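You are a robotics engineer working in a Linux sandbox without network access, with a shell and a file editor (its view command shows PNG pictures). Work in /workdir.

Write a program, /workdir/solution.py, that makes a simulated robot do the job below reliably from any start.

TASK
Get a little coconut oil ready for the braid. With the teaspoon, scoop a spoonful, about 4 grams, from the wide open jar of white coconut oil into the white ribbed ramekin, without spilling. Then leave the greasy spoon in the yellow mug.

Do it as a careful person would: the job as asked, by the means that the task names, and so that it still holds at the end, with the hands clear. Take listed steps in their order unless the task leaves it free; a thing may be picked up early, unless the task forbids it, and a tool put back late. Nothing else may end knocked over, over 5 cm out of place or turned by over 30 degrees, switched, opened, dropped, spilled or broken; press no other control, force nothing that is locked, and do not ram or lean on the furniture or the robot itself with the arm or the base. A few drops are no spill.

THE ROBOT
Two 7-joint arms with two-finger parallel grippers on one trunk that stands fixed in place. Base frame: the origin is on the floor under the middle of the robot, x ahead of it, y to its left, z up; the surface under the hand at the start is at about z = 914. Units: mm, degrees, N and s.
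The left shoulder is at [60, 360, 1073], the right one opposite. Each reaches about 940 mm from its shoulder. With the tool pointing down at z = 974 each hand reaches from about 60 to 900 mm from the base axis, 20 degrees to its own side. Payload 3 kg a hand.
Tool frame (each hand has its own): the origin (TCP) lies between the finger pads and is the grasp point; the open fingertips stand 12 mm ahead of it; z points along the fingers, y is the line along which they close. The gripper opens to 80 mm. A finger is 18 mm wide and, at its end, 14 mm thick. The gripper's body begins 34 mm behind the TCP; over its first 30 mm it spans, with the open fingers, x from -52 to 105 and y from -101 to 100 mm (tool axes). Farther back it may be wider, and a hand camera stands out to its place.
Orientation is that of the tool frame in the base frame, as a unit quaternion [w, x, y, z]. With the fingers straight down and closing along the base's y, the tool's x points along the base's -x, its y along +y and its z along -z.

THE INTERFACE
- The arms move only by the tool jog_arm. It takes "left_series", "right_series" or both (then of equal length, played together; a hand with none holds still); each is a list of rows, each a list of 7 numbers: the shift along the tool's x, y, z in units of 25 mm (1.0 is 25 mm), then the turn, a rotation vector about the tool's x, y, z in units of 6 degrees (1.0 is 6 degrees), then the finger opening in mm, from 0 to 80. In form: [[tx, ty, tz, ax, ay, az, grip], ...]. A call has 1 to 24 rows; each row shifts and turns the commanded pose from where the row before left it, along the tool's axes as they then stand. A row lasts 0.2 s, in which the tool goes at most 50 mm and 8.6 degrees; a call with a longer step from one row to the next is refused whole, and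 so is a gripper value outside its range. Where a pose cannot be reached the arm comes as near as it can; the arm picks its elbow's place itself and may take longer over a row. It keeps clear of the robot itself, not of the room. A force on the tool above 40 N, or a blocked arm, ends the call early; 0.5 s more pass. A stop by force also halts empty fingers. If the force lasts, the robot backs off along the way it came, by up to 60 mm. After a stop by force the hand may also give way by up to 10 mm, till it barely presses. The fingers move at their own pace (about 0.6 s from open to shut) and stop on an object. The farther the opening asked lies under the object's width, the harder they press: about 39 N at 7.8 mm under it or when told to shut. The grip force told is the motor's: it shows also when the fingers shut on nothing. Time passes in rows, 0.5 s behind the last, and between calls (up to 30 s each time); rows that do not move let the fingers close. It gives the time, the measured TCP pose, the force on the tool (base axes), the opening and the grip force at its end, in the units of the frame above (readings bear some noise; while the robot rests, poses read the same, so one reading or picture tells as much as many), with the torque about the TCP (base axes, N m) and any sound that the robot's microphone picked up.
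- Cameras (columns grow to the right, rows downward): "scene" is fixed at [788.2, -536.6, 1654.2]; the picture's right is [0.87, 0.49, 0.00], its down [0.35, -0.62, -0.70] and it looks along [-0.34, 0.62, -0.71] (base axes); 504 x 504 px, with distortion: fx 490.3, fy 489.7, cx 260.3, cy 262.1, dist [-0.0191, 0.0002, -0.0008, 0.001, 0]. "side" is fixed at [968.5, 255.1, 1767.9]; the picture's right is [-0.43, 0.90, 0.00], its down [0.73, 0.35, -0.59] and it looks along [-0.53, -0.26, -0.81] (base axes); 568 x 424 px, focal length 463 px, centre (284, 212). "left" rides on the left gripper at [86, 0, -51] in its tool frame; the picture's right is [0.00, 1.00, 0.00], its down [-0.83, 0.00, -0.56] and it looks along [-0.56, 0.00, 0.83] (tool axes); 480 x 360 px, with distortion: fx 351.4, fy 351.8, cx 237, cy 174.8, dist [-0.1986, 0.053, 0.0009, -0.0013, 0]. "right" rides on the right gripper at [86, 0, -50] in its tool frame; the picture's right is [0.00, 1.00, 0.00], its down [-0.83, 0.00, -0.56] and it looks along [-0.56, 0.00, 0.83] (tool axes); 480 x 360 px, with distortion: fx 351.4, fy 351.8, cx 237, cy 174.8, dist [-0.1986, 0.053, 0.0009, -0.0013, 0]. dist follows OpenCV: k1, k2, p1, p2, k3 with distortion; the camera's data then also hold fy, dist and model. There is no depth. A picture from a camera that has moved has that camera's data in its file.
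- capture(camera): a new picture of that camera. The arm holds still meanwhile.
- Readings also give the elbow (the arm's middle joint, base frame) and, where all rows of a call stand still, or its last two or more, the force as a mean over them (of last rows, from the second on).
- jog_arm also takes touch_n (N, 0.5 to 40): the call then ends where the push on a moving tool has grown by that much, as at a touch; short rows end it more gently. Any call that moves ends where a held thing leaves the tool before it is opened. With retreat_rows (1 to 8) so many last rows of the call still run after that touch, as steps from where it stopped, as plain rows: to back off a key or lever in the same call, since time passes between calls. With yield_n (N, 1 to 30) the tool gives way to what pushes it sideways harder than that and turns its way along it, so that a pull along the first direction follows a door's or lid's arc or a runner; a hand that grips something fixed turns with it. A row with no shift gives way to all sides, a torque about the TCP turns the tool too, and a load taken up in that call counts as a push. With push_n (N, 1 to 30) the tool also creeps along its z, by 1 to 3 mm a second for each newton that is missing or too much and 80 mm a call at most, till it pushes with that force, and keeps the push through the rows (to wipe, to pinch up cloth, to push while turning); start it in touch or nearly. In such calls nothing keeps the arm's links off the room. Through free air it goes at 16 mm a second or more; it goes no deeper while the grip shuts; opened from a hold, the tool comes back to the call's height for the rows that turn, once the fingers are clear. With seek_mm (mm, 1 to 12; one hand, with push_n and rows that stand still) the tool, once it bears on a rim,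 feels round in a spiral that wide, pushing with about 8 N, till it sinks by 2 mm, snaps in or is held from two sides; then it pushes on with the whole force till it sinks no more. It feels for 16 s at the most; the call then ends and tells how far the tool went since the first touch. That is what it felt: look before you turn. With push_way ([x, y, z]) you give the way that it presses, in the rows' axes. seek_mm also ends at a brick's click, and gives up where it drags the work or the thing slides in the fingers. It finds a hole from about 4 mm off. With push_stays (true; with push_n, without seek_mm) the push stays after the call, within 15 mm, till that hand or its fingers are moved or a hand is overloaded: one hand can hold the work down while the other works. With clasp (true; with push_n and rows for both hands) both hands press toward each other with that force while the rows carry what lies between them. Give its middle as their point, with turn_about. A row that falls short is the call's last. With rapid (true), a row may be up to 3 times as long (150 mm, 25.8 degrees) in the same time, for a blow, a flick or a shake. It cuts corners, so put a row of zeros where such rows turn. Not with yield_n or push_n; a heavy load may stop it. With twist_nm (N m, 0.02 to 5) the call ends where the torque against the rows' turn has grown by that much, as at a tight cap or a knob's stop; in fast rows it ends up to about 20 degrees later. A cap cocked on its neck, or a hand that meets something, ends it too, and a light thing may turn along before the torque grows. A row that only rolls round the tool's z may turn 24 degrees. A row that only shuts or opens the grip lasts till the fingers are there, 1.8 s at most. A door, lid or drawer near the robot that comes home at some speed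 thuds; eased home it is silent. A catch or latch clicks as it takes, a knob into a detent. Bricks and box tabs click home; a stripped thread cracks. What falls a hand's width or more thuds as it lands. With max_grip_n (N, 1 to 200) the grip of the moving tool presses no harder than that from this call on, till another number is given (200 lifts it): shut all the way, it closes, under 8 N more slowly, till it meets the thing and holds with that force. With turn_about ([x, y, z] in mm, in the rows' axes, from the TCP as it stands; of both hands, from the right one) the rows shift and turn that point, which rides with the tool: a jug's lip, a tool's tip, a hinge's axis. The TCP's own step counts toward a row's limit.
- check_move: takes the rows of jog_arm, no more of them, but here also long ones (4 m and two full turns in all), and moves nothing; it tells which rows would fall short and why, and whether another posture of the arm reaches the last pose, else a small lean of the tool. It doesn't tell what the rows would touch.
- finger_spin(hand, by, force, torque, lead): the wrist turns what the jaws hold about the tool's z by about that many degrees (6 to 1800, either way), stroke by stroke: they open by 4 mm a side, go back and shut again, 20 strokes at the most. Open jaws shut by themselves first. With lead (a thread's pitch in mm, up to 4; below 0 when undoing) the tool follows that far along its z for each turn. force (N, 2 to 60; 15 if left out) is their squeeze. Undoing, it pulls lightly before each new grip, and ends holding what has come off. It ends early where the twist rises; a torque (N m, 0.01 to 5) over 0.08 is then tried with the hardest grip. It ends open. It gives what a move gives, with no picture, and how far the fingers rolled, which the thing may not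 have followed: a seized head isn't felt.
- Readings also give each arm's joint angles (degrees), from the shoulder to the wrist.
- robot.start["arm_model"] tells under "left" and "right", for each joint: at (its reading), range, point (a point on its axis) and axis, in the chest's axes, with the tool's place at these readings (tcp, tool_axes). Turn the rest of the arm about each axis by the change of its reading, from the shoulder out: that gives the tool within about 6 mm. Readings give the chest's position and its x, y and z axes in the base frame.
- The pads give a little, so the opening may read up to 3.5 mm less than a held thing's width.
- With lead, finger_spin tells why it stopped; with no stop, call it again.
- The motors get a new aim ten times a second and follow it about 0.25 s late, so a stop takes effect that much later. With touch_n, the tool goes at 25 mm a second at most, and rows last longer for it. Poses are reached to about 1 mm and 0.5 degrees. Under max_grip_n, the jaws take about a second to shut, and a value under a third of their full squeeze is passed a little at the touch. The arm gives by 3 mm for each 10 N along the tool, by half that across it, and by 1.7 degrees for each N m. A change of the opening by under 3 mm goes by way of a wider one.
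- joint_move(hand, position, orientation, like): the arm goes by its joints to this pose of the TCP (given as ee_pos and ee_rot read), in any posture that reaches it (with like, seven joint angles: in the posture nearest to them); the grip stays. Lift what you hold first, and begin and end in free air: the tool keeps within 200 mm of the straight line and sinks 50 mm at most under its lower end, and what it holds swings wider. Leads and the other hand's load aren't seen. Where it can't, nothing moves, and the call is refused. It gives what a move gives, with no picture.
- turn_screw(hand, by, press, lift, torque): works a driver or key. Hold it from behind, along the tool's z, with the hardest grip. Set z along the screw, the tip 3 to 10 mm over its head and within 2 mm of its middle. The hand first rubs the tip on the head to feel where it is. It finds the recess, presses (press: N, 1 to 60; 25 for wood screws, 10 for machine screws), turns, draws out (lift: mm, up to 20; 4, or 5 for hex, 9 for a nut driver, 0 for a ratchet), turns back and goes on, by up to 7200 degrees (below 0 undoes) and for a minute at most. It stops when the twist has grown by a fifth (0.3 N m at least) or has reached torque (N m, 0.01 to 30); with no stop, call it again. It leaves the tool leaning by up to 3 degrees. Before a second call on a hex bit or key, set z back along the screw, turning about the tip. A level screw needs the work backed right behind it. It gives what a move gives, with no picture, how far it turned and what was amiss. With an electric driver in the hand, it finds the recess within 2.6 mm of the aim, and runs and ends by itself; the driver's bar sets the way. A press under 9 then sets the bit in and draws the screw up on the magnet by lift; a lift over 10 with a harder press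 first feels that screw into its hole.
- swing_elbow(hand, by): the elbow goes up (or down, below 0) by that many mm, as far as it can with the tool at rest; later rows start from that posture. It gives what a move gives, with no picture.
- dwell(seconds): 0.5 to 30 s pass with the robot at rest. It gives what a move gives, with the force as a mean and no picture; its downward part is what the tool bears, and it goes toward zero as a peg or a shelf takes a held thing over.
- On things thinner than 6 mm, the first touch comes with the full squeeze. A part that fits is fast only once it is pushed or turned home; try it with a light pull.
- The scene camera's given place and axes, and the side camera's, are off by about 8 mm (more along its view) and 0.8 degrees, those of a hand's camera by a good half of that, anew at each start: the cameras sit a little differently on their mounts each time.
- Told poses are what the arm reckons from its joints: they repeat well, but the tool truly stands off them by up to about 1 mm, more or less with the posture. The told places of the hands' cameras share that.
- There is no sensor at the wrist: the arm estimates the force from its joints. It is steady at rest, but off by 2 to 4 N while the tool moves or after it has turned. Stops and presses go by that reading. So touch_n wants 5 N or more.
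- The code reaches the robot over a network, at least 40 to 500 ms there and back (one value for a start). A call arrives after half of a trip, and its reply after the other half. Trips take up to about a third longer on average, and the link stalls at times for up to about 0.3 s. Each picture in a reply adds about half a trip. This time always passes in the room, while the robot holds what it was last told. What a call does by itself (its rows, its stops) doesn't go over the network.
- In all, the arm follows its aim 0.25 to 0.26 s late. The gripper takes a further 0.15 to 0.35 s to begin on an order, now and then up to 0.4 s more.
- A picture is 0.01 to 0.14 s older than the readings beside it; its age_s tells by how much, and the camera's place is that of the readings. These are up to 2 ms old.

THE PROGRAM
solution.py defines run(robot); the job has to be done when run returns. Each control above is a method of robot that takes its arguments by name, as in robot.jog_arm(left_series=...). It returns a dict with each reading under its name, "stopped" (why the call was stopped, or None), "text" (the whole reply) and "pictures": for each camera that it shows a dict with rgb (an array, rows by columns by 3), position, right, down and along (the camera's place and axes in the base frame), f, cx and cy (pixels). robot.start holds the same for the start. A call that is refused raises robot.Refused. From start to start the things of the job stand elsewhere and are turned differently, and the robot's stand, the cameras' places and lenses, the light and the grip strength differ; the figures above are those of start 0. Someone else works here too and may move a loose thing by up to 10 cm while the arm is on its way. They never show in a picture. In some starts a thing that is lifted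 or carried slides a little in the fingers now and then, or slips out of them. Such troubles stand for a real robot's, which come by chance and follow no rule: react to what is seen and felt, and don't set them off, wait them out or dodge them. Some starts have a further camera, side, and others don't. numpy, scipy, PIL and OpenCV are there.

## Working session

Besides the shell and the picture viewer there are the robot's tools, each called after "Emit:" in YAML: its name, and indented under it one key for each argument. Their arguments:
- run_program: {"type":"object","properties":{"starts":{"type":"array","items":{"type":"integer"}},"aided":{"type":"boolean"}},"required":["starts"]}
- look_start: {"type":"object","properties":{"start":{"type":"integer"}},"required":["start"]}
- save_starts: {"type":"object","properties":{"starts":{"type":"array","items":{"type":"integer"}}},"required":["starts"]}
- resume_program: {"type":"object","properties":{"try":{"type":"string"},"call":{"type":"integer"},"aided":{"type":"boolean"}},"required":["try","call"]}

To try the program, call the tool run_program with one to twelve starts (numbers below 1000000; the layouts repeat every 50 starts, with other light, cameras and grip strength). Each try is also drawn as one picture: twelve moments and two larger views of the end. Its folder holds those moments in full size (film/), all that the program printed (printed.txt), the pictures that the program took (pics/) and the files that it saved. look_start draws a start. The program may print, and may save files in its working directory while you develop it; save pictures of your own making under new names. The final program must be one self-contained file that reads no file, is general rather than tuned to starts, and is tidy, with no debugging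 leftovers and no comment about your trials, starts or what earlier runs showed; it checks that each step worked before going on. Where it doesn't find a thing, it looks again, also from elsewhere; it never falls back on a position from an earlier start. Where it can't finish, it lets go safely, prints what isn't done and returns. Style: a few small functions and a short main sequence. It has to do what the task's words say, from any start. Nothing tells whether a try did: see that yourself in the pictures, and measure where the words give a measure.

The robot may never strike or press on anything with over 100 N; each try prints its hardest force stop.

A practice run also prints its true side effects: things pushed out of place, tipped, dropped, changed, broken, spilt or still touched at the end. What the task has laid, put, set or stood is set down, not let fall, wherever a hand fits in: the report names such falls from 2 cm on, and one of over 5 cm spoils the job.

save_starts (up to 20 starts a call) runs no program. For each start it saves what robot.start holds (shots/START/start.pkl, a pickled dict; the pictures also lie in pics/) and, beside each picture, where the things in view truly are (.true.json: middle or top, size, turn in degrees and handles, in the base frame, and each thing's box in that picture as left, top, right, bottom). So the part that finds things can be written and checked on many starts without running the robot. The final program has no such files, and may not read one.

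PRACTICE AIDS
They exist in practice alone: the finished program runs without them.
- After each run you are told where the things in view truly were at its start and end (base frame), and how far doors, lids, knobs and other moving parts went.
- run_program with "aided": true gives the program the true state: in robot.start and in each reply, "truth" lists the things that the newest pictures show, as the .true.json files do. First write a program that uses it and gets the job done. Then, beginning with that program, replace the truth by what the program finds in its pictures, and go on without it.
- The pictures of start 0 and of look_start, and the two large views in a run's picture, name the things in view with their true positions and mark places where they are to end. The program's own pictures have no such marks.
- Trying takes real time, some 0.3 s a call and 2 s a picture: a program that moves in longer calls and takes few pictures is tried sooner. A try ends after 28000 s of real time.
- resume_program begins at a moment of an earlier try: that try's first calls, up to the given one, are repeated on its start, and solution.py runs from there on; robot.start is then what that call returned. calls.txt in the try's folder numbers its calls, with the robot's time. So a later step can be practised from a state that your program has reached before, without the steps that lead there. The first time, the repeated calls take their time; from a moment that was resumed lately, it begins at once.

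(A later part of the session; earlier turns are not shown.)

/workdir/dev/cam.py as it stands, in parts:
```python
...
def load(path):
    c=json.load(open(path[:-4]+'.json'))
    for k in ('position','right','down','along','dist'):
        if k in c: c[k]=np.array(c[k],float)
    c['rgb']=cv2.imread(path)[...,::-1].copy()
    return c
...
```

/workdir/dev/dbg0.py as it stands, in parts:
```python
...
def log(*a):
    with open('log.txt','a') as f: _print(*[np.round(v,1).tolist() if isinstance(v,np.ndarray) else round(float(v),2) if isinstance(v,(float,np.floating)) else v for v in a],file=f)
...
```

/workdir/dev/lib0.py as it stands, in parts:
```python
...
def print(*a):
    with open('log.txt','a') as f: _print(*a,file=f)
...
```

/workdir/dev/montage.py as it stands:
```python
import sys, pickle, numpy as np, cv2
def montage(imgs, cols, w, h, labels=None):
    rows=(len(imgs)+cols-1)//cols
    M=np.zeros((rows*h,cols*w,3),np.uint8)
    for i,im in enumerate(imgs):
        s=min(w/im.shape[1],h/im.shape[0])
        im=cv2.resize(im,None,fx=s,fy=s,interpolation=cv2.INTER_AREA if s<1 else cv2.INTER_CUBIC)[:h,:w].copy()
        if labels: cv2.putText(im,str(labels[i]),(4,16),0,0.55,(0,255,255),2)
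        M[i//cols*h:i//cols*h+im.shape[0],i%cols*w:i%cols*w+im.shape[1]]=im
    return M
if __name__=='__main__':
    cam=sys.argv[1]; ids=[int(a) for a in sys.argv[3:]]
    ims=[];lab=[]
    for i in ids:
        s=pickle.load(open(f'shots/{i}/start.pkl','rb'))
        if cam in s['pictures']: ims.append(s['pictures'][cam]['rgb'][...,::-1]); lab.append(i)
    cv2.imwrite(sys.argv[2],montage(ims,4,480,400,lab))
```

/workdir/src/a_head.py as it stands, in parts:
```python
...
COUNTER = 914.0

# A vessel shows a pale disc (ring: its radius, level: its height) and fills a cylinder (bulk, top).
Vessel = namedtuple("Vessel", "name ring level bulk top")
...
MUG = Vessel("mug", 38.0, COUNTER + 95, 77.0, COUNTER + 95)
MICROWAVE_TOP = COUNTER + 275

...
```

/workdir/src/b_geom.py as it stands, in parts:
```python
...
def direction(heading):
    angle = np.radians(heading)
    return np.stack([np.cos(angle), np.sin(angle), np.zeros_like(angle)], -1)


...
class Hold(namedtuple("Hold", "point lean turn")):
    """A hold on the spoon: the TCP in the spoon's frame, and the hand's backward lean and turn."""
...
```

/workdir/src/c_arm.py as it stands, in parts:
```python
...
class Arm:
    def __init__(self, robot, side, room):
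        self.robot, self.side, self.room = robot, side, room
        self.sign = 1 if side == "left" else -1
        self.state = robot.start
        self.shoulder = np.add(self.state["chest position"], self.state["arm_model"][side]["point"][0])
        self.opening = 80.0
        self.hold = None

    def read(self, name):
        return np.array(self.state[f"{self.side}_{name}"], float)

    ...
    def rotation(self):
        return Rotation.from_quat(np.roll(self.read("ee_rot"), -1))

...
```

Emit:
run_program:
  starts: [3,5,6,12]
  aided: true

```text
start 3: the program ran to its end; ended at 41 s after 24 calls; force stops 0; side effects: none; picture: runs/019_start3/film.png
truly, at the start (base frame, mm): teaspoon middle [636.0, 366.0, 921.0], turned -32.0 degrees; coconut oil jar middle [729.0, -105.0, 954.0], turned 101.0 degrees; oil dish middle [592.0, -136.0, 937.0], turned 75.0 degrees; mug middle [771.0, -292.0, 961.0], turned 50.0 degrees; pizza key middle [553.0, -398.0, 1092.0], slid to -0.0 (shut 0.0, open 2.0); potato key middle [574.0, -398.0, 1092.0], slid to -0.0 (shut 0.0, open 2.0); popcorn key middle [595.0, -398.0, 1092.0], slid to -0.0 (shut 0.0, open 2.0); veg key middle [553.0, -398.0, 1078.0], slid to -0.0 (shut 0.0, open 2.0); plate key middle [574.0, -398.0, 1078.0], slid to -0.0 (shut 0.0, open 2.0); drink key middle [595.0, -398.0, 1078.0], slid to -0.0 (shut 0.0, open 2.0); melt key middle [552.0, -398.0, 1064.0], slid to -0.0 (shut 0.0, open 2.0); soften key middle [574.0, -398.0, 1064.0], slid to -0.0 (shut 0.0, open 2.0); reheat key middle [595.0, -398.0, 1064.0], slid to -0.0 (shut 0.0, open 2.0); one minute key middle [552.0, -398.0, 1050.0], slid to -0.0 (shut 0.0, open 2.0); thirty second key middle [574.0, -398.0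, 1050.0], slid to -0.0 (shut 0.0, open 2.0); ten second key middle [595.0, -398.0, 1050.0], slid to -0.0 (shut 0.0, open 2.0)
truly, at the end (base frame, mm): teaspoon middle [611.0, 250.0, 921.0], turned -36.0 degrees; coconut oil jar middle [729.0, -105.0, 954.0], turned 101.0 degrees; oil dish middle [592.0, -136.0, 937.0], turned 75.0 degrees; mug middle [771.0, -292.0, 961.0], turned 50.0 degrees; top kitchen chest drawer middle [694.0, 154.0, 784.0], slid to 0.0 (shut 0.0, open 455.0); pizza key middle [553.0, -398.0, 1092.0], slid to -0.0 (shut 0.0, open 2.0); veg key middle [553.0, -398.0, 1078.0], slid to -0.0 (shut 0.0, open 2.0); potato key middle [574.0, -398.0, 1092.0], slid to -0.0 (shut 0.0, open 2.0); second kitchen chest drawer middle [694.0, 154.0, 640.0], slid to 0.0 (shut 0.0, open 455.0); plate key middle [574.0, -398.0, 1078.0], slid to -0.0 (shut 0.0, open 2.0); popcorn key middle [595.0, -398.0, 1092.0], slid to -0.0 (shut 0.0, open 2.0); soften key middle [574.0, -398.0, 1064.0], slid to -0.0 (shut 0.0, open 2.0); drink key middle [595.0, -398.0, 1078.0], slid to -0.0 (shut 0.0, open 2.0); reheat key middle [595.0, -398.0, 1064.0], slid to -0.0 (shut 0.0, open 2.0); ten second key middle [595.0, -398.0, 1050.0], slid to -0.0 (shut 0.0, open 2.0); oil brush middle [970.0, 165.0, 918.0], turned -177.0 degrees
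truly, parts that move: pizza key slides from 0 (shut) to 2 (open) mm: -0 at the start, -0 to -0 on the way, -0 at the end; potato key slides from 0 (shut) to 2 (open) mm: -0 at the start, -0 to -0 on the way, -0 at the end; popcorn key slides from 0 (shut) to 2 (open) mm: -0 at the start, -0 to -0 on the way, -0 at the end; veg key slides from 0 (shut) to 2 (open) mm: -0 at the start, -0 to -0 on the way, -0 at the end; plate key slides from 0 (shut) to 2 (open) mm: -0 at the start, -0 to -0 on the way, -0 at the end; drink key slides from 0 (shut) to 2 (open) mm: -0 at the start, -0 to -0 on the way, -0 at the end; melt key slides from 0 (shut) to 2 (open) mm: -0 at the start, -0 to -0 on the way, -0 at the end; soften key slides from 0 (shut) to 2 (open) mm: -0 at the start, -0 to -0 on the way, -0 at the end

start 5: the program ran to its end; ended at 91 s after 68 calls; force stops 0; side effects: none; picture: runs/019_start5/film.png
truly, at the start (base frame, mm): teaspoon middle [527.0, 153.0, 921.0], turned -129.0 degrees; coconut oil jar middle [495.0, -29.0, 954.0], turned 96.0 degrees; oil dish middle [777.0, -179.0, 937.0], turned -132.0 degrees; mug middle [609.0, -163.0, 961.0], turned -137.0 degrees; pizza key middle [503.0, -398.0, 1092.0], slid to -0.0 (shut 0.0, open 2.0); potato key middle [524.0, -398.0, 1092.0], slid to -0.0 (shut 0.0, open 2.0); veg key middle [503.0, -398.0, 1078.0], slid to -0.0 (shut 0.0, open 2.0); popcorn key middle [545.0, -398.0, 1092.0], slid to -0.0 (shut 0.0, open 2.0); plate key middle [524.0, -398.0, 1078.0], slid to -0.0 (shut 0.0, open 2.0); melt key middle [503.0, -398.0, 1064.0], slid to -0.0 (shut 0.0, open 2.0); drink key middle [545.0, -398.0, 1078.0], slid to -0.0 (shut 0.0, open 2.0); soften key middle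 [524.0, -398.0, 1064.0], slid to -0.0 (shut 0.0, open 2.0); one minute key middle [503.0, -398.0, 1050.0], slid to -0.0 (shut 0.0, open 2.0); reheat key middle [545.0, -398.0, 1064.0], slid to -0.0 (shut 0.0, open 2.0); thirty second key middle [524.0, -398.0, 1050.0], slid to -0.0 (shut 0.0, open 2.0); ten second key middle [545.0, -398.0, 1050.0], slid to -0.0 (shut 0.0, open 2.0)
truly, at the end (base frame, mm): teaspoon middle [618.0, -144.0, 978.0], turned -59.0 degrees; coconut oil jar middle [495.0, -29.0, 954.0], turned 96.0 degrees; oil dish middle [777.0, -179.0, 937.0], turned -132.0 degrees; mug middle [609.0, -163.0, 961.0], turned -138.0 degrees; door release button middle [524.0, -396.0, 956.0], slid to -0.0 (shut 0.0, open 5.0); harbour picture middle [413.0, -787.0, 1355.0], turned 180.0 degrees; microwave middle [709.0, -569.0, 1049.0], turned -180.0 degrees
truly, parts that move: pizza key slides from 0 (shut) to 2 (open) mm: -0 at the start, -0 to -0 on the way, -0 at the end; potato key slides from 0 (shut) to 2 (open) mm: -0 at the start, -0 to -0 on the way, -0 at the end; veg key slides from 0 (shut) to 2 (open) mm: -0 at the start, -0 to -0 on the way, -0 at the end; popcorn key slides from 0 (shut) to 2 (open) mm: -0 at the start, -0 to -0 on the way, -0 at the end; plate key slides from 0 (shut) to 2 (open) mm: -0 at the start, -0 to -0 on the way, -0 at the end; melt key slides from 0 (shut) to 2 (open) mm: -0 at the start, -0 to -0 on the way, -0 at the end; drink key slides from 0 (shut) to 2 (open) mm: -0 at the start, -0 to -0 on the way, -0 at the end; soften key slides from 0 (shut) to 2 (open) mm: -0 at the start, -0 to -0 on the way, -0 at the end

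start 6: the program ran to its end; ended at 103 s after 69 calls; force stops 0; side effects: none; picture: runs/019_start6/film.png
truly, at the start (base frame, mm): teaspoon middle [576.0, 258.0, 921.0], turned -116.0 degrees; coconut oil jar middle [607.0, -233.0, 954.0], turned 48.0 degrees; oil dish middle [738.0, -149.0, 937.0], turned 68.0 degrees; mug middle [561.0, -362.0, 961.0], turned 168.0 degrees; pizza key middle [503.0, -448.0, 1092.0], slid to -0.0 (shut 0.0, open 2.0); potato key middle [524.0, -448.0, 1092.0], slid to -0.0 (shut 0.0, open 2.0); veg key middle [503.0, -448.0, 1078.0], slid to -0.0 (shut 0.0, open 2.0); popcorn key middle [545.0, -448.0, 1092.0], slid to -0.0 (shut 0.0, open 2.0); plate key middle [524.0, -448.0, 1078.0], slid to -0.0 (shut 0.0, open 2.0); melt key middle [503.0, -448.0, 1064.0], slid to -0.0 (shut 0.0, open 2.0); drink key middle [545.0, -448.0, 1078.0], slid to -0.0 (shut 0.0, open 2.0); soften key middle [524.0, -448.0, 1064.0], slid to -0.0 (shut 0.0, open 2.0); one minute key middle [503.0, -448.0, 1050.0], slid to -0.0 (shut 0.0, open 2.0); reheat key middle [545.0, -448.0, 1064.0], slid to -0.0 (shut 0.0, open 2.0); thirty second key middle [524.0, -448.0, 1050.0], slid to -0.0 (shut 0.0, open 2.0); ten second key middle [545.0, -448.0, 1050.0], slid to -0.0 (shut 0.0, open 2.0)
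truly, at the end (base frame, mm): teaspoon middle [583.0, -374.0, 978.0], turned 119.0 degrees; coconut oil jar middle [607.0, -233.0, 954.0], turned 48.0 degrees; oil dish middle [738.0, -149.0, 937.0], turned 68.0 degrees; mug middle [561.0, -362.0, 961.0], turned 168.0 degrees; pizza key middle [503.0, -448.0, 1092.0], slid to -0.0 (shut 0.0, open 2.0); veg key middle [503.0, -448.0, 1078.0], slid to -0.0 (shut 0.0, open 2.0); potato key middle [524.0, -448.0, 1092.0], slid to -0.0 (shut 0.0, open 2.0); melt key middle [503.0, -448.0, 1064.0], slid to -0.0 (shut 0.0, open 2.0); plate key middle [524.0, -448.0, 1078.0], slid to -0.0 (shut 0.0, open 2.0); popcorn key middle [545.0, -448.0, 1092.0], slid to -0.0 (shut 0.0, open 2.0); one minute key middle [503.0, -448.0, 1050.0], slid to -0.0 (shut 0.0, open 2.0); soften key middle [524.0, -448.0, 1064.0], slid to -0.0 (shut 0.0, open 2.0); door release button middle [524.0, -446.0, 956.0], slid to -0.0 (shut 0.0, open 5.0)
truly, parts that move: pizza key slides from 0 (shut) to 2 (open) mm: -0 at the start, -0 to -0 on the way, -0 at the end; potato key slides from 0 (shut) to 2 (open) mm: -0 at the start, -0 to -0 on the way, -0 at the end; veg key slides from 0 (shut) to 2 (open) mm: -0 at the start, -0 to -0 on the way, -0 at the end; popcorn key slides from 0 (shut) to 2 (open) mm: -0 at the start, -0 to -0 on the way, -0 at the end; plate key slides from 0 (shut) to 2 (open) mm: -0 at the start, -0 to -0 on the way, -0 at the end; melt key slides from 0 (shut) to 2 (open) mm: -0 at the start, -0 to -0 on the way, -0 at the end; drink key slides from 0 (shut) to 2 (open) mm: -0 at the start, -0 to -0 on the way, -0 at the end; soften key slides from 0 (shut) to 2 (open) mm: -0 at the start, -0 to -0 on the way,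 -0 at the end

start 12: the program crashed; ended at 50 s after 50 calls; force stops 0; side effects: spoon is still touched; picture: runs/019_start12/film.png
truly, at the start (base frame, mm): teaspoon middle [654.0, 305.0, 921.0], turned 103.0 degrees; coconut oil jar middle [744.0, 7.0, 954.0], turned -4.0 degrees; oil dish middle [573.0, -152.0, 937.0], turned -82.0 degrees; mug middle [768.0, -123.0, 961.0], turned 8.0 degrees; popcorn key middle [545.0, -398.0, 1092.0], slid to -0.0 (shut 0.0, open 2.0); potato key middle [524.0, -398.0, 1092.0], slid to -0.0 (shut 0.0, open 2.0); drink key middle [545.0, -398.0, 1078.0], slid to -0.0 (shut 0.0, open 2.0); pizza key middle [503.0, -398.0, 1092.0], slid to -0.0 (shut 0.0, open 2.0); plate key middle [524.0, -398.0, 1078.0], slid to -0.0 (shut 0.0, open 2.0); reheat key middle [545.0, -398.0, 1064.0], slid to -0.0 (shut 0.0, open 2.0); veg key middle [503.0, -398.0, 1078.0], slid to -0.0 (shut 0.0, open 2.0); soften key middle [524.0, -398.0, 1064.0], slid to -0.0 (shut 0.0, open 2.0); ten second key middle [545.0, -398.0, 1050.0], slid to -0.0 (shut 0.0, open 2.0); melt key middle [502.0, -398.0, 1064.0], slid to -0.0 (shut 0.0, open 2.0); thirty second key middle [524.0, -398.0, 1050.0], slid to -0.0 (shut 0.0, open 2.0); one minute key middle [502.0, -398.0, 1050.0], slid to -0.0 (shut 0.0, open 2.0)
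truly, at the end (base frame, mm): teaspoon middle [724.0, -119.0, 1070.0], turned -15.0 degrees; coconut oil jar middle [744.0, 7.0, 954.0], turned -4.0 degrees; oil dish middle [573.0, -152.0, 937.0], turned -82.0 degrees; mug middle [768.0, -123.0, 961.0], turned 8.0 degrees; pizza key middle [503.0, -398.0, 1092.0], slid to -0.0 (shut 0.0, open 2.0); microwave door middle [750.0, -411.0, 1055.0], turned to -0.0 degrees (shut 0.0, open 100.0); start key middle [502.0, -398.0, 985.0], slid to -0.0 (shut 0.0, open 2.0); door release button middle [523.0, -396.0, 956.0], slid to -0.0 (shut 0.0, open 5.0); oil brush middle [920.0, 165.0, 918.0], turned -177.0 degrees; harbour picture middle [413.0, -787.0, 1355.0], turned 180.0 degrees; microwave middle [709.0, -569.0, 1049.0], turned 180.0 degrees
truly, parts that move: popcorn key slides from 0 (shut) to 2 (open) mm: -0 at the start, -0 to -0 on the way, -0 at the end; potato key slides from 0 (shut) to 2 (open) mm: -0 at the start, -0 to -0 on the way, -0 at the end; drink key slides from 0 (shut) to 2 (open) mm: -0 at the start, -0 to -0 on the way, -0 at the end; pizza key slides from 0 (shut) to 2 (open) mm: -0 at the start, -0 to -0 on the way, -0 at the end; plate key slides from 0 (shut) to 2 (open) mm: -0 at the start, -0 to -0 on the way, -0 at the end; reheat key slides from 0 (shut) to 2 (open) mm: -0 at the start, -0 to -0 on the way, -0 at the end; veg key slides from 0 (shut) to 2 (open) mm: -0 at the start, -0 to -0 on the way, -0 at the end; soften key slides from 0 (shut) to 2 (open) mm: -0 at the start, -0 to -0 on the way, -0 at the end
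Traceback (most recent call last):
  File "solution.py", line 299, in run
    try: work(robot,room,L,R,data)
         ~~~~^^^^^^^^^^^^^^^^^^^^^
  File "solution.py", line 359, in work
    a.travel(poses[0]); a.follow(poses[1:],step=12); log(robot.truth['teaspoon']); a.hold=None; a.set_fingers(20)
             ~~~~~^^^
TypeError: 'NoneType' object is not subscriptable
```

```bash
cd /workdir; for d in runs/019*; do echo == $d; grep -vE "^  [0-9]+ [lr] .*\] $" $d/log.txt | cut -c1-260; done; cat runs/019_start3/log.txt | cut -c1-120
```

```text
== runs/019_start12
jobs 215.71 147.02
direct left 215.71
scoop 40
wipe 50
  45 check left hand would fall short: row 1, 2, 3, 4 (row 1: the arm is stretched; short by 9.0 mm and 21.0 degrees; another posture of the arm reaches the last pose)
  46 check left hand would fall short: row 1, 2, 3 (row 1: the arm is stretched; short by 10.0 mm and 23.0 degrees; another posture of the arm reaches the last pose)
  47 check left hand would fall short: row 1, 2, 3 (row 1: the arm is stretched; short by 10.0 mm and 25.0 degrees; another posture of the arm reaches the last pose)
  48 check left hand would fall short: row 1, 2, 3, 4 (row 1: the arm is stretched; short by 9.0 mm and 18.0 degrees; another posture of the arm reaches the last pose)
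  49 check left hand would fall short: row 1, 2, 3, 4 (row 1: the arm is stretched; short by 5.0 mm and 13.0 degrees; another posture of the arm reaches the last pose)
  50 check left hand would fall short: row 1, 2, 3, 4 (row 1: the arm is stretched; short by 7.0 mm and 13.0 degrees; another posture of the arm reaches the last pose)
stow None
== runs/019_start3
jobs inf 48.54
direct left inf
relay left Hold(point=array([-10. ,  -0. , -13.2]), lean=0, turn=180) [590.0, 120.0, 914.0, 330.0, 0.0]
  24 l 40.9 8 [582, 124, 948] [150, 0] w 0.0 F [0, 1, 0] q [24, 13, 1, 121, 0, 46, -6] stopped in row 8 (left hand): the held thing left the tool; the commanded pose is now the measured one
LOST
== runs/019_start5
jobs inf 76.88
direct left inf
relay right Hold(point=array([-10. ,  -0. , -13.2]), lean=0, turn=0) [530.0, 120.0, 914.0, 300.0, 0.0]
direct right 76.88
scoop 300
wipe 270
stow 300
{'name': 'teaspoon', 'centre': [619.0, -145.0, 993.0], 'size': [140.0, 29.0, 14.0], 'yaw': -61.0, 'tilt': 57, 'foot_top_z': [931.0, 1056.0], 'handles': [[614.0, -135.0, 1009.0]]}
{'name': 'teaspoon', 'centre': [618.0, -144.0, 978.0], 'size': [140.0, 29.0, 14.0], 'yaw': -59.0, 'tilt': 57, 'foot_top_z': [915.0, 1041.0], 'handles': [[612.0, -135.0, 994.0]]}
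== runs/019_start6
jobs inf 72.1
direct left inf
relay left Hold(point=array([-14.10424172,  -0.        , -15.55449274]), lean=20, turn=0) [530.0, 0.0, 914.0, 240.0, 0.0]
direct right 73.8
scoop 250
wipe 290
stow 120
{'name': 'teaspoon', 'centre': [583.0, -373.0, 994.0], 'size': [140.0, 29.0, 14.0], 'yaw': 120.0, 'tilt': 57, 'foot_top_z': [932.0, 1056.0], 'handles': [[588.0, -383.0, 1010.0]]}
{'name': 'teaspoon', 'centre': [583.0, -374.0, 978.0], 'size': [140.0, 29.0, 14.0], 'yaw': 119.0, 'tilt': 57, 'foot_top_z': [916.0, 1041.0], 'handles': [[588.0, -384.0, 994.0]]}
  1 r 3.0 7 [330, -399, 1300] [-180, 0] w 80.0 F [0, 1, 0] q [-1, -47, -4, 125, -3, 102, -4] 
  2 l 4.8 4 [464, 251, 1283] [180, -19] w 80.0 F [1, -2, -1] q [7, -11, 5, 97, 5, 112, 13] 
  4 l 6.9 3 [561, 249, 1268] [180, -9] w 80.0 F [-1, -1, 1] q [6, -1, 5, 89, 2, 101, 12] 
  6 l 10.1 8 [330, 399, 1299] [-180, 0] w 80.0 F [1, -2, 0] q [1, -48, -5, 126, -4, 102, -3] 
  7 r 13.4 8 [417, -152, 1311] [180, -19] w 80.0 F [0, 2, 0] q [5, -12, 17, 94, 11, 115, 25] 
  9 r 16.3 3 [508, -149, 1300] [180, -13] w 80.0 F [1, 1, 1] q [5, -1, 18, 84, 5, 109, 24] 
  11 r 18.7 3 [596, -149, 1282] [-180, -4] w 80.0 F [0, 1, 0] q [5, 8, 18, 76, -1, 99, 22] 
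jobs inf 48.54
direct left inf
  13 r 23.8 11 [331, -400, 1302] [180, 0] w 80.0 F [-1, 1, 1] q [-3, -47, -3, 125, -2, 102, -5] 
  15 l 27.8 12 [627, 372, 1026] [148, 0] w 60.1 F [0, -1, 0] q [9, 6, -10, 118, 2, 56, -34] 
  18 l 32.1 4 [627, 371, 944] [148, 0] w 30.0 F [-1, -2, 1] q [8, 13, -10, 122, 3, 45, -35] 
  19 l 33.9 4 [628, 371, 928] [148, 0] w 30.0 F [1, 0, 0] q [8, 14, -9, 123, 4, 43, -36] 
  20 l 35.4 1 [628, 371, 928] [148, 0] w 6.2 F [0, 0, 0] q [8, 14, -9, 123, 4, 43, -36] 
  21 l 36.6 1 [627, 372, 947] [148, 0] w 6.2 F [1, -1, -3] q [8, 12, -10, 122, 2, 46, -35] 
relay left Hold(point=array([-10. ,  -0. , -13.2]), lean=0, turn=180) [590.0, 120.0, 914.0, 330.0, 0.0]
  24 l 40.9 8 [582, 124, 948] [150, 0] w 0.0 F [0, 1, 0] q [24, 13, 1, 121, 0, 46, -6] stopped in row 8 (left hand): the
LOST
```

```bash
cd /workdir && cat > dev/dm.py <<'E'
import sys,cv2,pickle,glob
sys.path.insert(0,'dev')
from montage import montage
cols=int(sys.argv[1]); sc=float(sys.argv[2]); tags=sys.argv[3].split(','); ims=[];lab=[]
for d in sys.argv[4:]:
    for e in pickle.load(open(d+'/data.pkl','rb')):
        if e['tag'] in tags or tags==['all']: ims.append(e['pic']['rgb'][...,::-1]); lab.append(d.split('/')[1].replace('start','')+' '+e['tag'])
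cv2.imwrite('tmp/m.png',montage(ims,cols,int(480*sc),int(360*sc),lab))
E
python3 dev/dm.py 5 0.62 held,jar,prescoop,ramekin,mug,mug2 runs/019_start5 runs/019_start6 runs/019_start12; tail -22 runs/019_start12/log.txt | head -15 | cut -c1-150
```

```text
  18 l 23.4 4 [659, 289, 946] [103, -35] w 30.0 F [-1, 1, 0] q [18, 27, -3, 101, -31, 73, -47] 
  19 l 24.9 4 [658, 288, 930] [103, -35] w 30.0 F [0, 0, 1] q [18, 28, -3, 101, -31, 72, -46] 
  20 l 26.1 1 [658, 288, 931] [103, -35] w 6.3 F [1, -1, 0] q [18, 28, -3, 101, -31, 72, -46] 
  21 l 26.9 1 [658, 288, 949] [103, -35] w 6.3 F [0, -1, -1] q [18, 27, -2, 100, -30, 74, -48] 
  24 l 29.9 10 [712, -12, 1070] [30, -29] w 6.3 F [-1, 0, -1] q [25, 32, 13, 80, -38, 62, -98] 
scoop 40
  27 l 32.3 6 [699, -30, 1079] [39, 15] w 6.2 F [0, 0, 0] q [17, 51, 25, 43, -4, 93, -107] 
  30 l 35.0 8 [547, -178, 1035] [45, -29] w 6.2 F [-1, 1, 0] q [46, 39, 14, 70, -38, 82, -69] 
wipe 50
  33 l 37.2 6 [554, -175, 1058] [50, 15] w 6.2 F [0, 0, 0] q [24, 37, 28, 73, -2, 72, -82] 
  35 l 39.0 4 [573, -154, 1021] [50, 35] w 6.2 F [-1, 0, -1] q [14, 40, 33, 78, 16, 67, -96] 
  36 l 42.4 14 [549, -180, 1003] [50, 35] w 6.2 F [1, 0, 0] q [16, 41, 33, 80, 16, 63, -95] 
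  37 l 44.2 6 [550, -179, 1067] [50, 25] w 6.2 F [0, 0, -1] q [21, 37, 30, 74, 8, 71, -87] 
  40 l 46.5 7 [547, -178, 1034] [45, -29] w 6.2 F [0, -1, 0] q [47, 39, 13, 70, -37, 81, -69] 
  43 l 49.1 8 [715, -117, 1083] [-15, -29] w 5.9 F [-1, 0, 0] q [21, 38, 24, 74, -34, 48, -140] 
```

View /workdir/tmp/m.png

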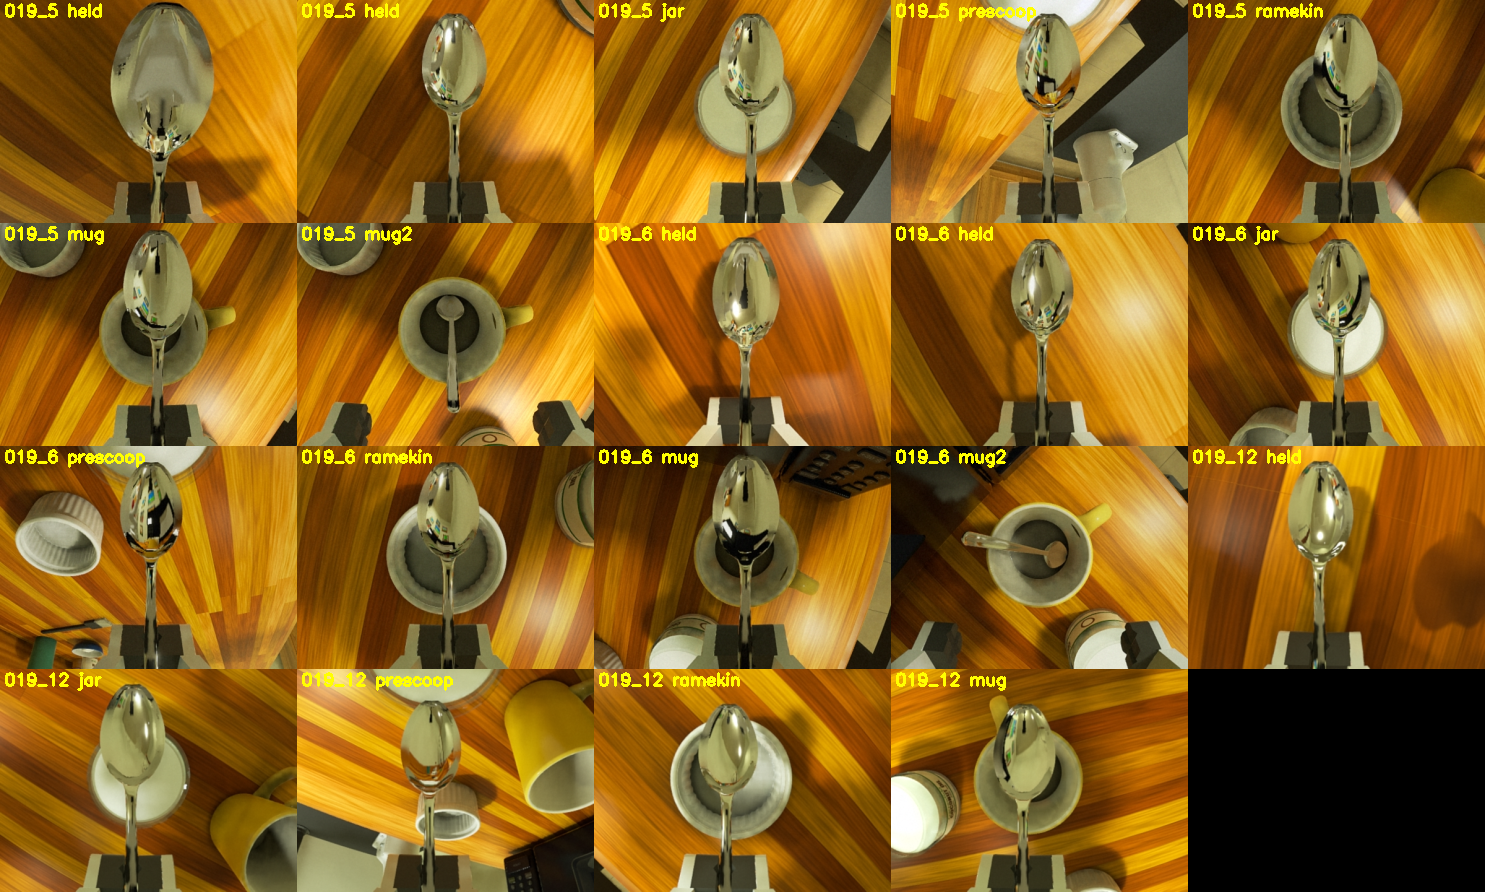

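```bash
cd /workdir && cat > dev/t4.py <<'E'
import sys,cv2,pickle,numpy as np
sys.path.insert(0,'dev')
from montage import montage
ims=[]
def add(rgb):
    f=cv2.GaussianBlur(rgb.astype(np.float32),(0,0),0.8)
    r,g,b=f[...,0],f[...,1],f[...,2]
    ims.append(rgb[...,::-1])
    for x in ((b+8)/(r+8),):
        ims.append(cv2.applyColorMap(np.uint8(np.clip(x*255,0,255)),cv2.COLORMAP_TURBO))
for d,ids in (('018_start3',(3,6)),('019_start5',(3,5,7)),('019_start6',(5,7)),('019_start12',(2,6))):
    D=pickle.load(open(f'runs/{d}/data.pkl','rb'))
    for i in ids: add(D[i]['pic']['rgb'])
D=pickle.load(open(f'runs/019_start6/data.pkl','rb')); add(D[-1]['pic']['rgb'])
cv2.imwrite('tmp/m.png',montage(ims,4,400,300))
E
python3 dev/t4.py
```

```text
(no output)
```

View /workdir/tmp/m.png

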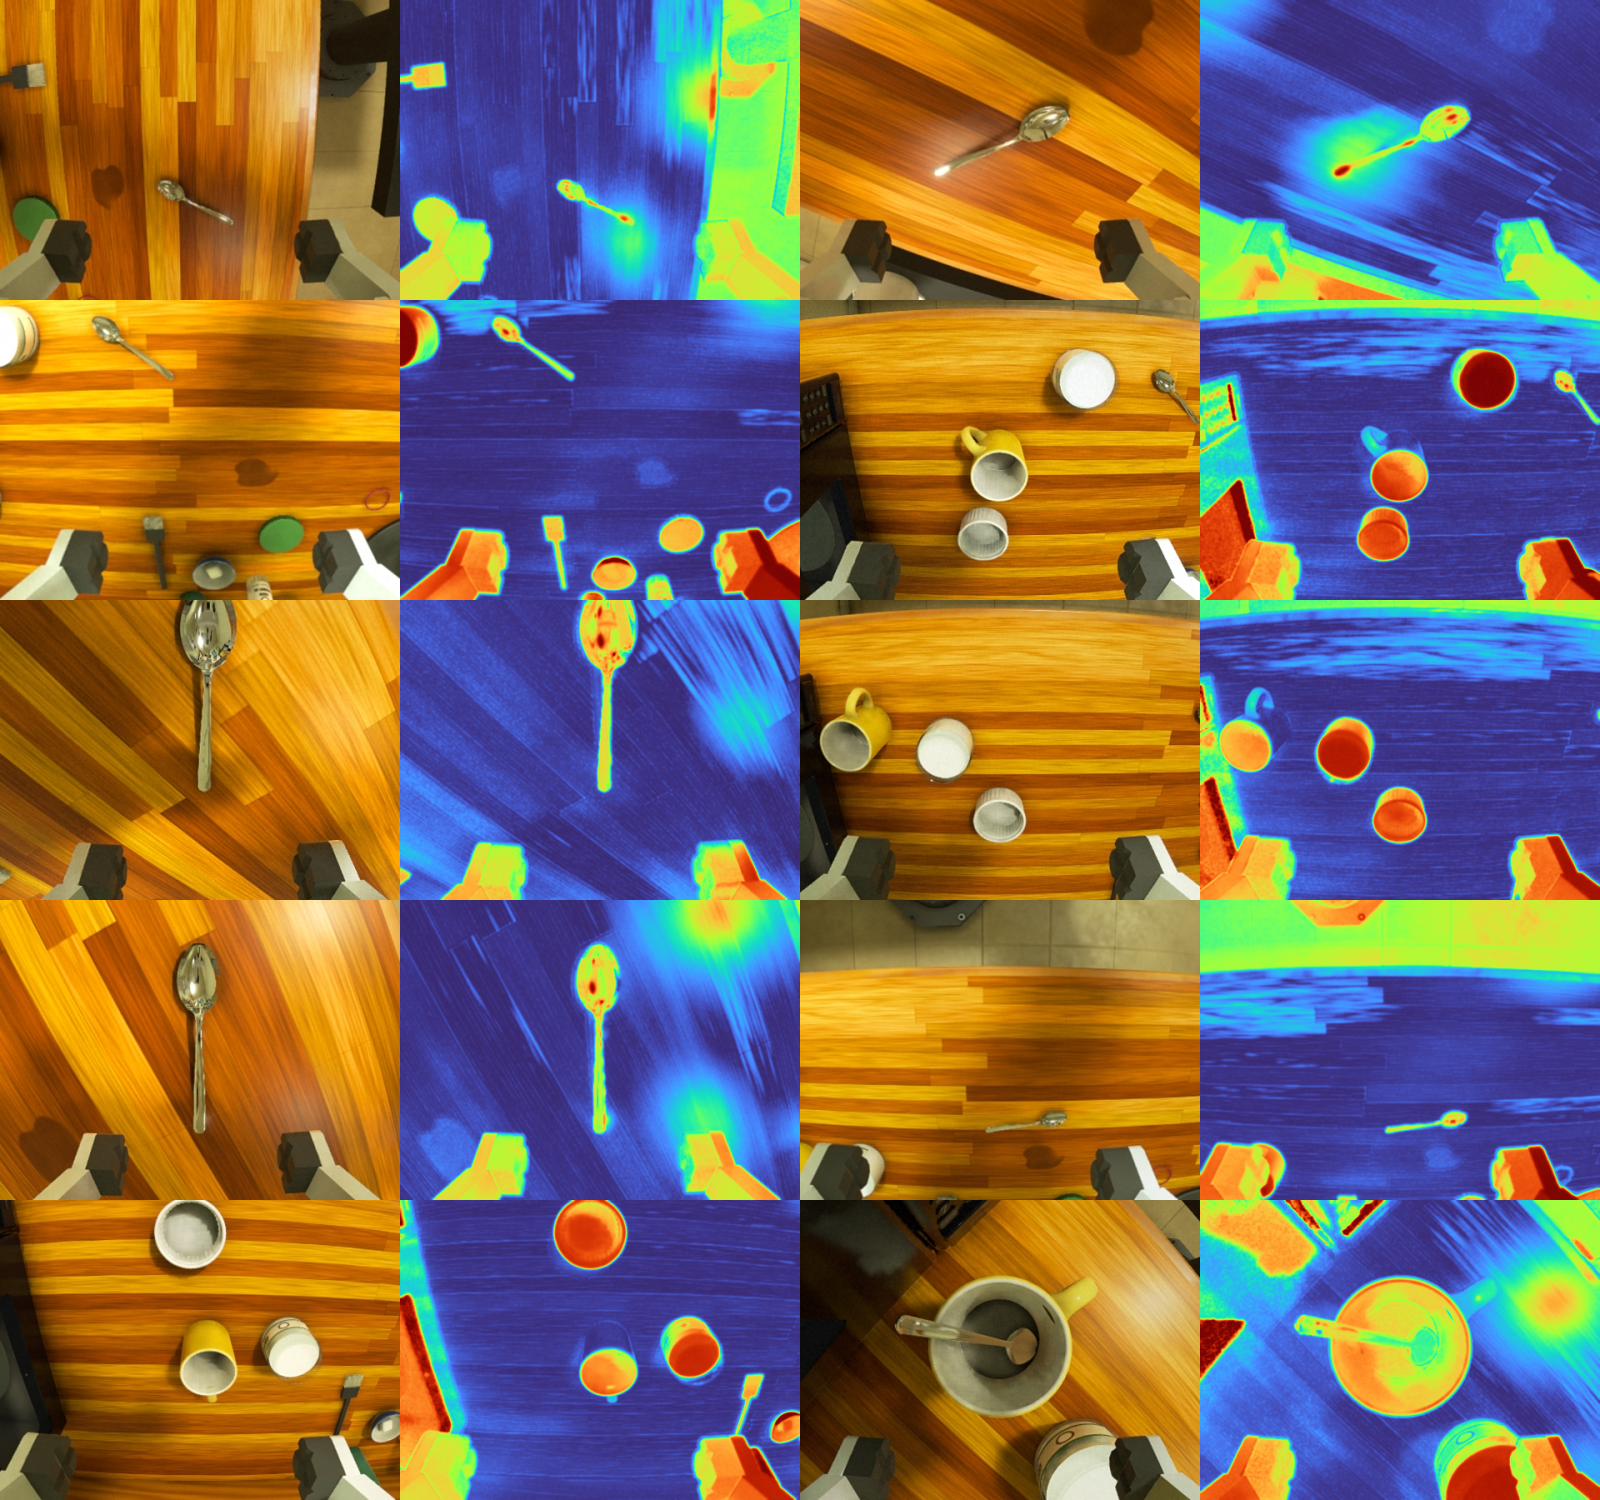

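```bash
cd /workdir && cat > src/d_see.py <<'E'
# ---------------------------------------------------------------- seeing

class View:
    """A hand camera's picture and where it was taken from. Wood is low in the layers grey and blue."""

    def __init__(self, picture, origin, frame, hidden=()):
        self.lens, self.origin, self.frame = picture, origin, frame
        rgb = cv2.GaussianBlur(picture["rgb"].astype(np.float32), (0, 0), 0.8)
        for ball in hidden:
            radius = picture["f"] * ball[3] / np.linalg.norm(ball[:3] - origin)
            cv2.circle(rgb, self.pixels(ball[:3]).astype(int).tolist(), int(radius), (np.nan,) * 3, -1)
        red, green, blue = np.moveaxis(rgb, -1, 0)
        self.grey = np.minimum((blue + 2) / (red + 12), 0.7)
        self.blue, self.light = np.log(blue + 25), np.log(green + 10)

    def pixels(self, points):
        local = (points - self.origin) @ self.frame
        depth = np.maximum(local[..., 2], 1)
        x, y = local[..., 0] / depth, local[..., 1] / depth
        k1, k2, p1, p2, k3 = self.lens.get("dist", np.zeros(5))
        r = np.minimum(x * x + y * y, 1.5)
        gain = 1 + r * (k1 + r * (k2 + r * k3)) + 2 * np.clip(p1 * y + p2 * x, -0.1, 0.1)
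        return np.stack([self.lens["cx"] + self.lens["f"] * (x * gain + p2 * r),
                         self.lens["cy"] + self.lens.get("fy", self.lens["f"]) * (y * gain + p1 * r)], -1)

    def sample(self, layer, points):
        """The layer's value where each point appears; NaN where it is out of sight."""
        columns, rows = np.moveaxis(self.pixels(points), -1, 0)
        return map_coordinates(layer, [rows, columns], order=1, cval=np.nan)

    def contrast(self, layer, inside, outside):
        return self.sample(layer, inside) - self.sample(layer, outside)


def seen_mean(values, least=0.6):
    """The mean of each row over what was in sight, lessened if that is under the least share."""
    count = np.maximum(np.isfinite(values).sum(-1), least * values.shape[-1])
    return np.nansum(values, -1) / count


def grid(*ranges):
    return np.stack(np.meshgrid(*ranges, indexing="ij"), -1).reshape(-1, len(ranges)).astype(float)


def best_fit(score, guesses, steps):
    """Climb from the best of the guesses in ever finer steps: (parameters, score)."""
    values = np.concatenate([score(part) for part in np.array_split(guesses, len(guesses) // 4000 + 1)])
    best, top = guesses[values.argmax()], values.max()
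    moves = grid(*[(-step, 0, step) if step else (0,) for step in steps])
    for scale in (1, 0.5, 0.25, 0.12):
        for _ in range(6):
            values = score(best + scale * moves)
            if values.max() <= top:
                break
            best, top = best + scale * moves[values.argmax()], values.max()
    return best, top


def camera_mount(picture, point, rotation, opening):
    """The camera's place and axes in the tool frame, corrected by where it sees the white fingertips."""
    frame = rotation.inv().apply([picture[axis] for axis in ("right", "down", "along")]).T
    view = View(picture, rotation.inv().apply(picture["position"] - point), frame)

    def border(inset):
        sides = [(y, z) for y in (9.3 + inset, 14 - inset) for z in np.linspace(1, 11, 5)]
        end = [(y, 12 - inset) for y in np.linspace(10.5, 12.8, 5)]
        return np.array([(9, side * (opening / 2 + y), z) for side in (-1, 1) for y, z in sides + end])

    def score(shifts):
        return seen_mean(np.tanh(view.contrast(view.blue, border(0.6) - shifts[:, None], border(-0.6) - shifts[:, None])), 1)

    shift, match = best_fit(score, grid(*[np.arange(-12, 12.1, 1.2)] * 3), (0.6, 0.6, 0.6))
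    return view.origin + shift * (match > 0.3), frame, match


def fit_vessel(views, vessel, guesses):
    """The middle at which the vessel's outline best matches the views, and how well it does."""
    outward = direction(np.arange(0, 360, 7.5))

    def edges(view, centres):
        middles = np.c_[centres, np.full(len(centres), vessel.level)][:, None]
        rim = middles + vessel.ring * outward
        facing = np.sum((view.origin - rim) * outward, -1) > 0
        rim[facing, 2] = vessel.foot
        width = 2 * np.linalg.norm(view.origin - middles, axis=-1, keepdims=True) / view.lens["f"]
        return np.tanh(view.contrast(view.blue, rim - width * outward, rim + width * outward))

    return best_fit(lambda centres: seen_mean(np.hstack([edges(view, centres) for view in views]), 0.5), guesses, (2, 2))


E
python3 - <<'E'
s=open('/workdir/src/a_head.py').read()
a=s.index('# A vessel'); b=s.index('MICROWAVE_TOP')
s=s[:a]+'''# A vessel shows as a pale drum (radius ring, from foot up to level) and fills a cylinder (bulk, top).
Vessel = namedtuple("Vessel", "name ring foot level bulk top")
JAR = Vessel("jar", 39.0, COUNTER + 3, COUNTER + 56, 43.0, COUNTER + 80)
RAMEKIN = Vessel("ramekin", 44.5, COUNTER + 10, COUNTER + 44, 45.0, COUNTER + 46)
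MUG = Vessel("mug", 37.5, COUNTER + 95, COUNTER + 95, 77.0, COUNTER + 95)
'''+s[b:]
open('/workdir/src/a_head.py','w').write(s)
E
cat > dev/off.py <<'E'
import sys,pickle,glob,time,os
sys.path.insert(0,'dev')
from montage import montage
exec(''.join(open(f).read() for f in sorted(glob.glob('src/*.py'))))
np.set_printoptions(precision=1,suppress=True,linewidth=200)
NAMES={'jar':'coconut oil jar','ramekin':'oil dish','mug':'mug'}
def rot(e): return Rotation.from_quat(np.roll(e['rot'],-1))
def centre(e,v):
    t=e['truth'][NAMES[v.name]]; c=np.array(t['centre'][:2])
    return c-18.5*direction(float(t['yaw']))[:2] if v.name=='mug' else c
def loadrun(d):
    D=pickle.load(open(d+'/data.pkl','rb')); M={}
    for e in D:
        if e['tag']=='start': M[e['side']]=camera_mount(e['pic'],e['pos'],rot(e),e['width'])
        o,F=M[e['side']][:2]; R=rot(e)
        half=e['width']/2
        balls=[(0,s*y,z,14) for s in (-1,1) for y,z in ((half+8,2),(half+20,-24))]
        if e.get('hold'): balls+=Hold(*e['hold']).balls()
        balls=np.array(balls,float); balls[:,:3]=e['pos']+R.apply(balls[:,:3])
        e['view']=View(e['pic'],e['pos']+R.apply(o),R.as_matrix()@F,balls); e['tool']=View(e['pic'],o,F)
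    return D
def draw(e,pts,im=None,col=(255,0,0),view='view',z=2):
    if im is None: im=cv2.resize(e['pic']['rgb'][...,::-1],None,fx=z,fy=z,interpolation=cv2.INTER_CUBIC)
    for p in e[view].pixels(np.array(pts,float).reshape(-1,3)):
        if np.abs(p).max()<5000: cv2.circle(im,(int((p[0]+.5)*z),int((p[1]+.5)*z)),1,col,-1)
    return im
E
cat > dev/t5.py <<'E'
exec(open('dev/off.py').read())
A=[]
for i in range(20):
    s=pickle.load(open(f'shots/{i}/start.pkl','rb'))
    for side in ('left','right'):
        t=time.time(); o,F,m=camera_mount(s['pictures'][side],np.array(s[side+'_ee_pos']),Rotation.from_quat(np.roll(s[side+'_ee_rot'],-1)),s[side+'_width'])
        A.append([*(o-[86,0,-50]),m*10])
A=np.array(A); print(A.T,A.mean(0),A.std(0),time.time()-t)
for d in ['runs/018_start3']+sorted(glob.glob('runs/019*')):
    for e in loadrun(d):
        for v in (JAR,RAMEKIN,MUG):
            if e['tag']==v.name:
                c=centre(e,v); res=[]
                for dr in np.arange(-3,3.1,.5):
                    p,m=fit_vessel([e['view']],v._replace(ring=v.ring+dr),c+grid(range(-8,9,2),range(-8,9,2))); res.append((m,dr,p-c))
                m,dr,p=max(res,key=lambda r:r[0]); print(d,v.name,round(m,2),dr,p,'nominal',round(res[6][0],2),res[6][2])
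E
python3 dev/t5.py
```

```text
[[ 5.8  0.8  6.3  0.6 -2.2  3.   1.  -5.1  0.6  1.2  3.1  0.3  7.2  0.7  2.1  3.1  2.5 -0.1 -4.7  1.7  4.4  1.4  3.2  2.3 -0.2 -0.8 -2.6  2.1  1.6  4.9  0.3 -2.8  0.9 -1.2 -2.2 -3.2  6.2  0.1 -3.8
   5.9]
 [ 1.3 -0.1 -2.7 -3.2  1.1  0.9  2.  -1.6 -0.  -2.3 -4.7 -4.5 -2.  -1.7 -5.1  1.4  0.2 -4.9  1.  -4.5  3.2 -6.3  5.1  2.5  6.8  5.1  2.1 -3.2  2.8  2.   2.2  2.4  5.5  3.7  0.5  4.3  1.7 -2.4  1.
   0. ]
 [-4.1  2.6 -6.2  8.9  3.   0.2 -6.2  8.4 -3.6  3.  -3.1  4.4 -5.4  2.3  1.5  3.1  0.6 -5.6  1.3 -0.6 -3.5 -3.6  1.5  0.3  6.8  2.6  7.3  1.2  1.1 -2.6  3.6  0.3 -4.8  6.2  1.6  3.1 -3.6 10.8  6.2
  -6.6]
 [ 7.8  7.6  8.   8.2  8.   7.7  7.7  7.7  7.6  7.5  7.4  8.2  7.8  8.3  6.9  6.9  7.4  7.   7.6  7.6  6.9  7.4  7.5  7.6  8.3  7.7  7.8  8.3  6.4  7.   8.1  8.2  7.4  8.3  7.8  8.1  8.   7.3  7.3
   7.6]] [1.1 0.2 0.8 7.6] [3.  3.2 4.5 0.5] 0.1002352237701416
runs/018_start3 jar 0.67 0.5 [-0.8  1. ] nominal 0.62 [-0.7  0.8]
runs/018_start3 ramekin 0.88 1.0 [-1.  1.] nominal 0.68 [-1.2  1. ]
runs/018_start3 mug 0.71 1.5 [0.7 1. ] nominal 0.46 [0.5 0.5]
runs/019_start12 jar 0.51 2.0 [ 2.5 -0.7] nominal 0.48 [1.  0.3]
runs/019_start12 ramekin 0.86 0.5 [0. 1.] nominal 0.77 [0.2 1. ]
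runs/019_start12 mug 0.69 1.5 [ 1.7 -0.2] nominal 0.5 [0.  0.2]
runs/019_start5 jar 0.55 2.5 [3.5 1. ] nominal 0.47 [1.7 0. ]
runs/019_start5 ramekin 0.88 0.5 [ 1.  -1.2] nominal 0.79 [ 0.8 -1. ]
runs/019_start5 mug 0.56 1.5 [ 0.8 -1.8] nominal 0.44 [ 0.2 -0.3]
runs/019_start6 jar 0.61 0.0 [0.2 0. ] nominal 0.61 [0.2 0. ]
runs/019_start6 ramekin 0.89 0.5 [0. 0.] nominal 0.82 [0. 0.]
runs/019_start6 mug 0.57 1.0 [ 0.2 -0.2] nominal 0.44 [0. 1.]
```

```bash
cd /workdir && cat > dev/t6.py <<'E'
exec(open('dev/off.py').read())
ims=[]
for d in ['runs/018_start3']+sorted(glob.glob('runs/019*')):
    D=loadrun(d)
    for e in [e for e in D if e['tag']=='jar']+([D[5]] if d[-1] in '26' else []):
        c=centre(e,JAR); o=direction(np.arange(0,360,10.))
        z=3 if e['tag']=='jar' else 6
        im=draw(e,np.r_[c,970]+39*o,z=z); draw(e,np.r_[c,994]+38*o,im,(0,0,255),z=z); draw(e,np.r_[c,917]+39*o,im,(0,160,0),z=z)
        p=(e['view'].pixels(np.r_[c,970])*z).astype(int); im=cv2.copyMakeBorder(im,270,270,270,270,0); ims.append(im[p[1]:p[1]+540,p[0]:p[0]+540])
cv2.imwrite('tmp/m.png',montage(ims,3,500,500))
E
python3 dev/t6.py
```

```text
(no output)
```

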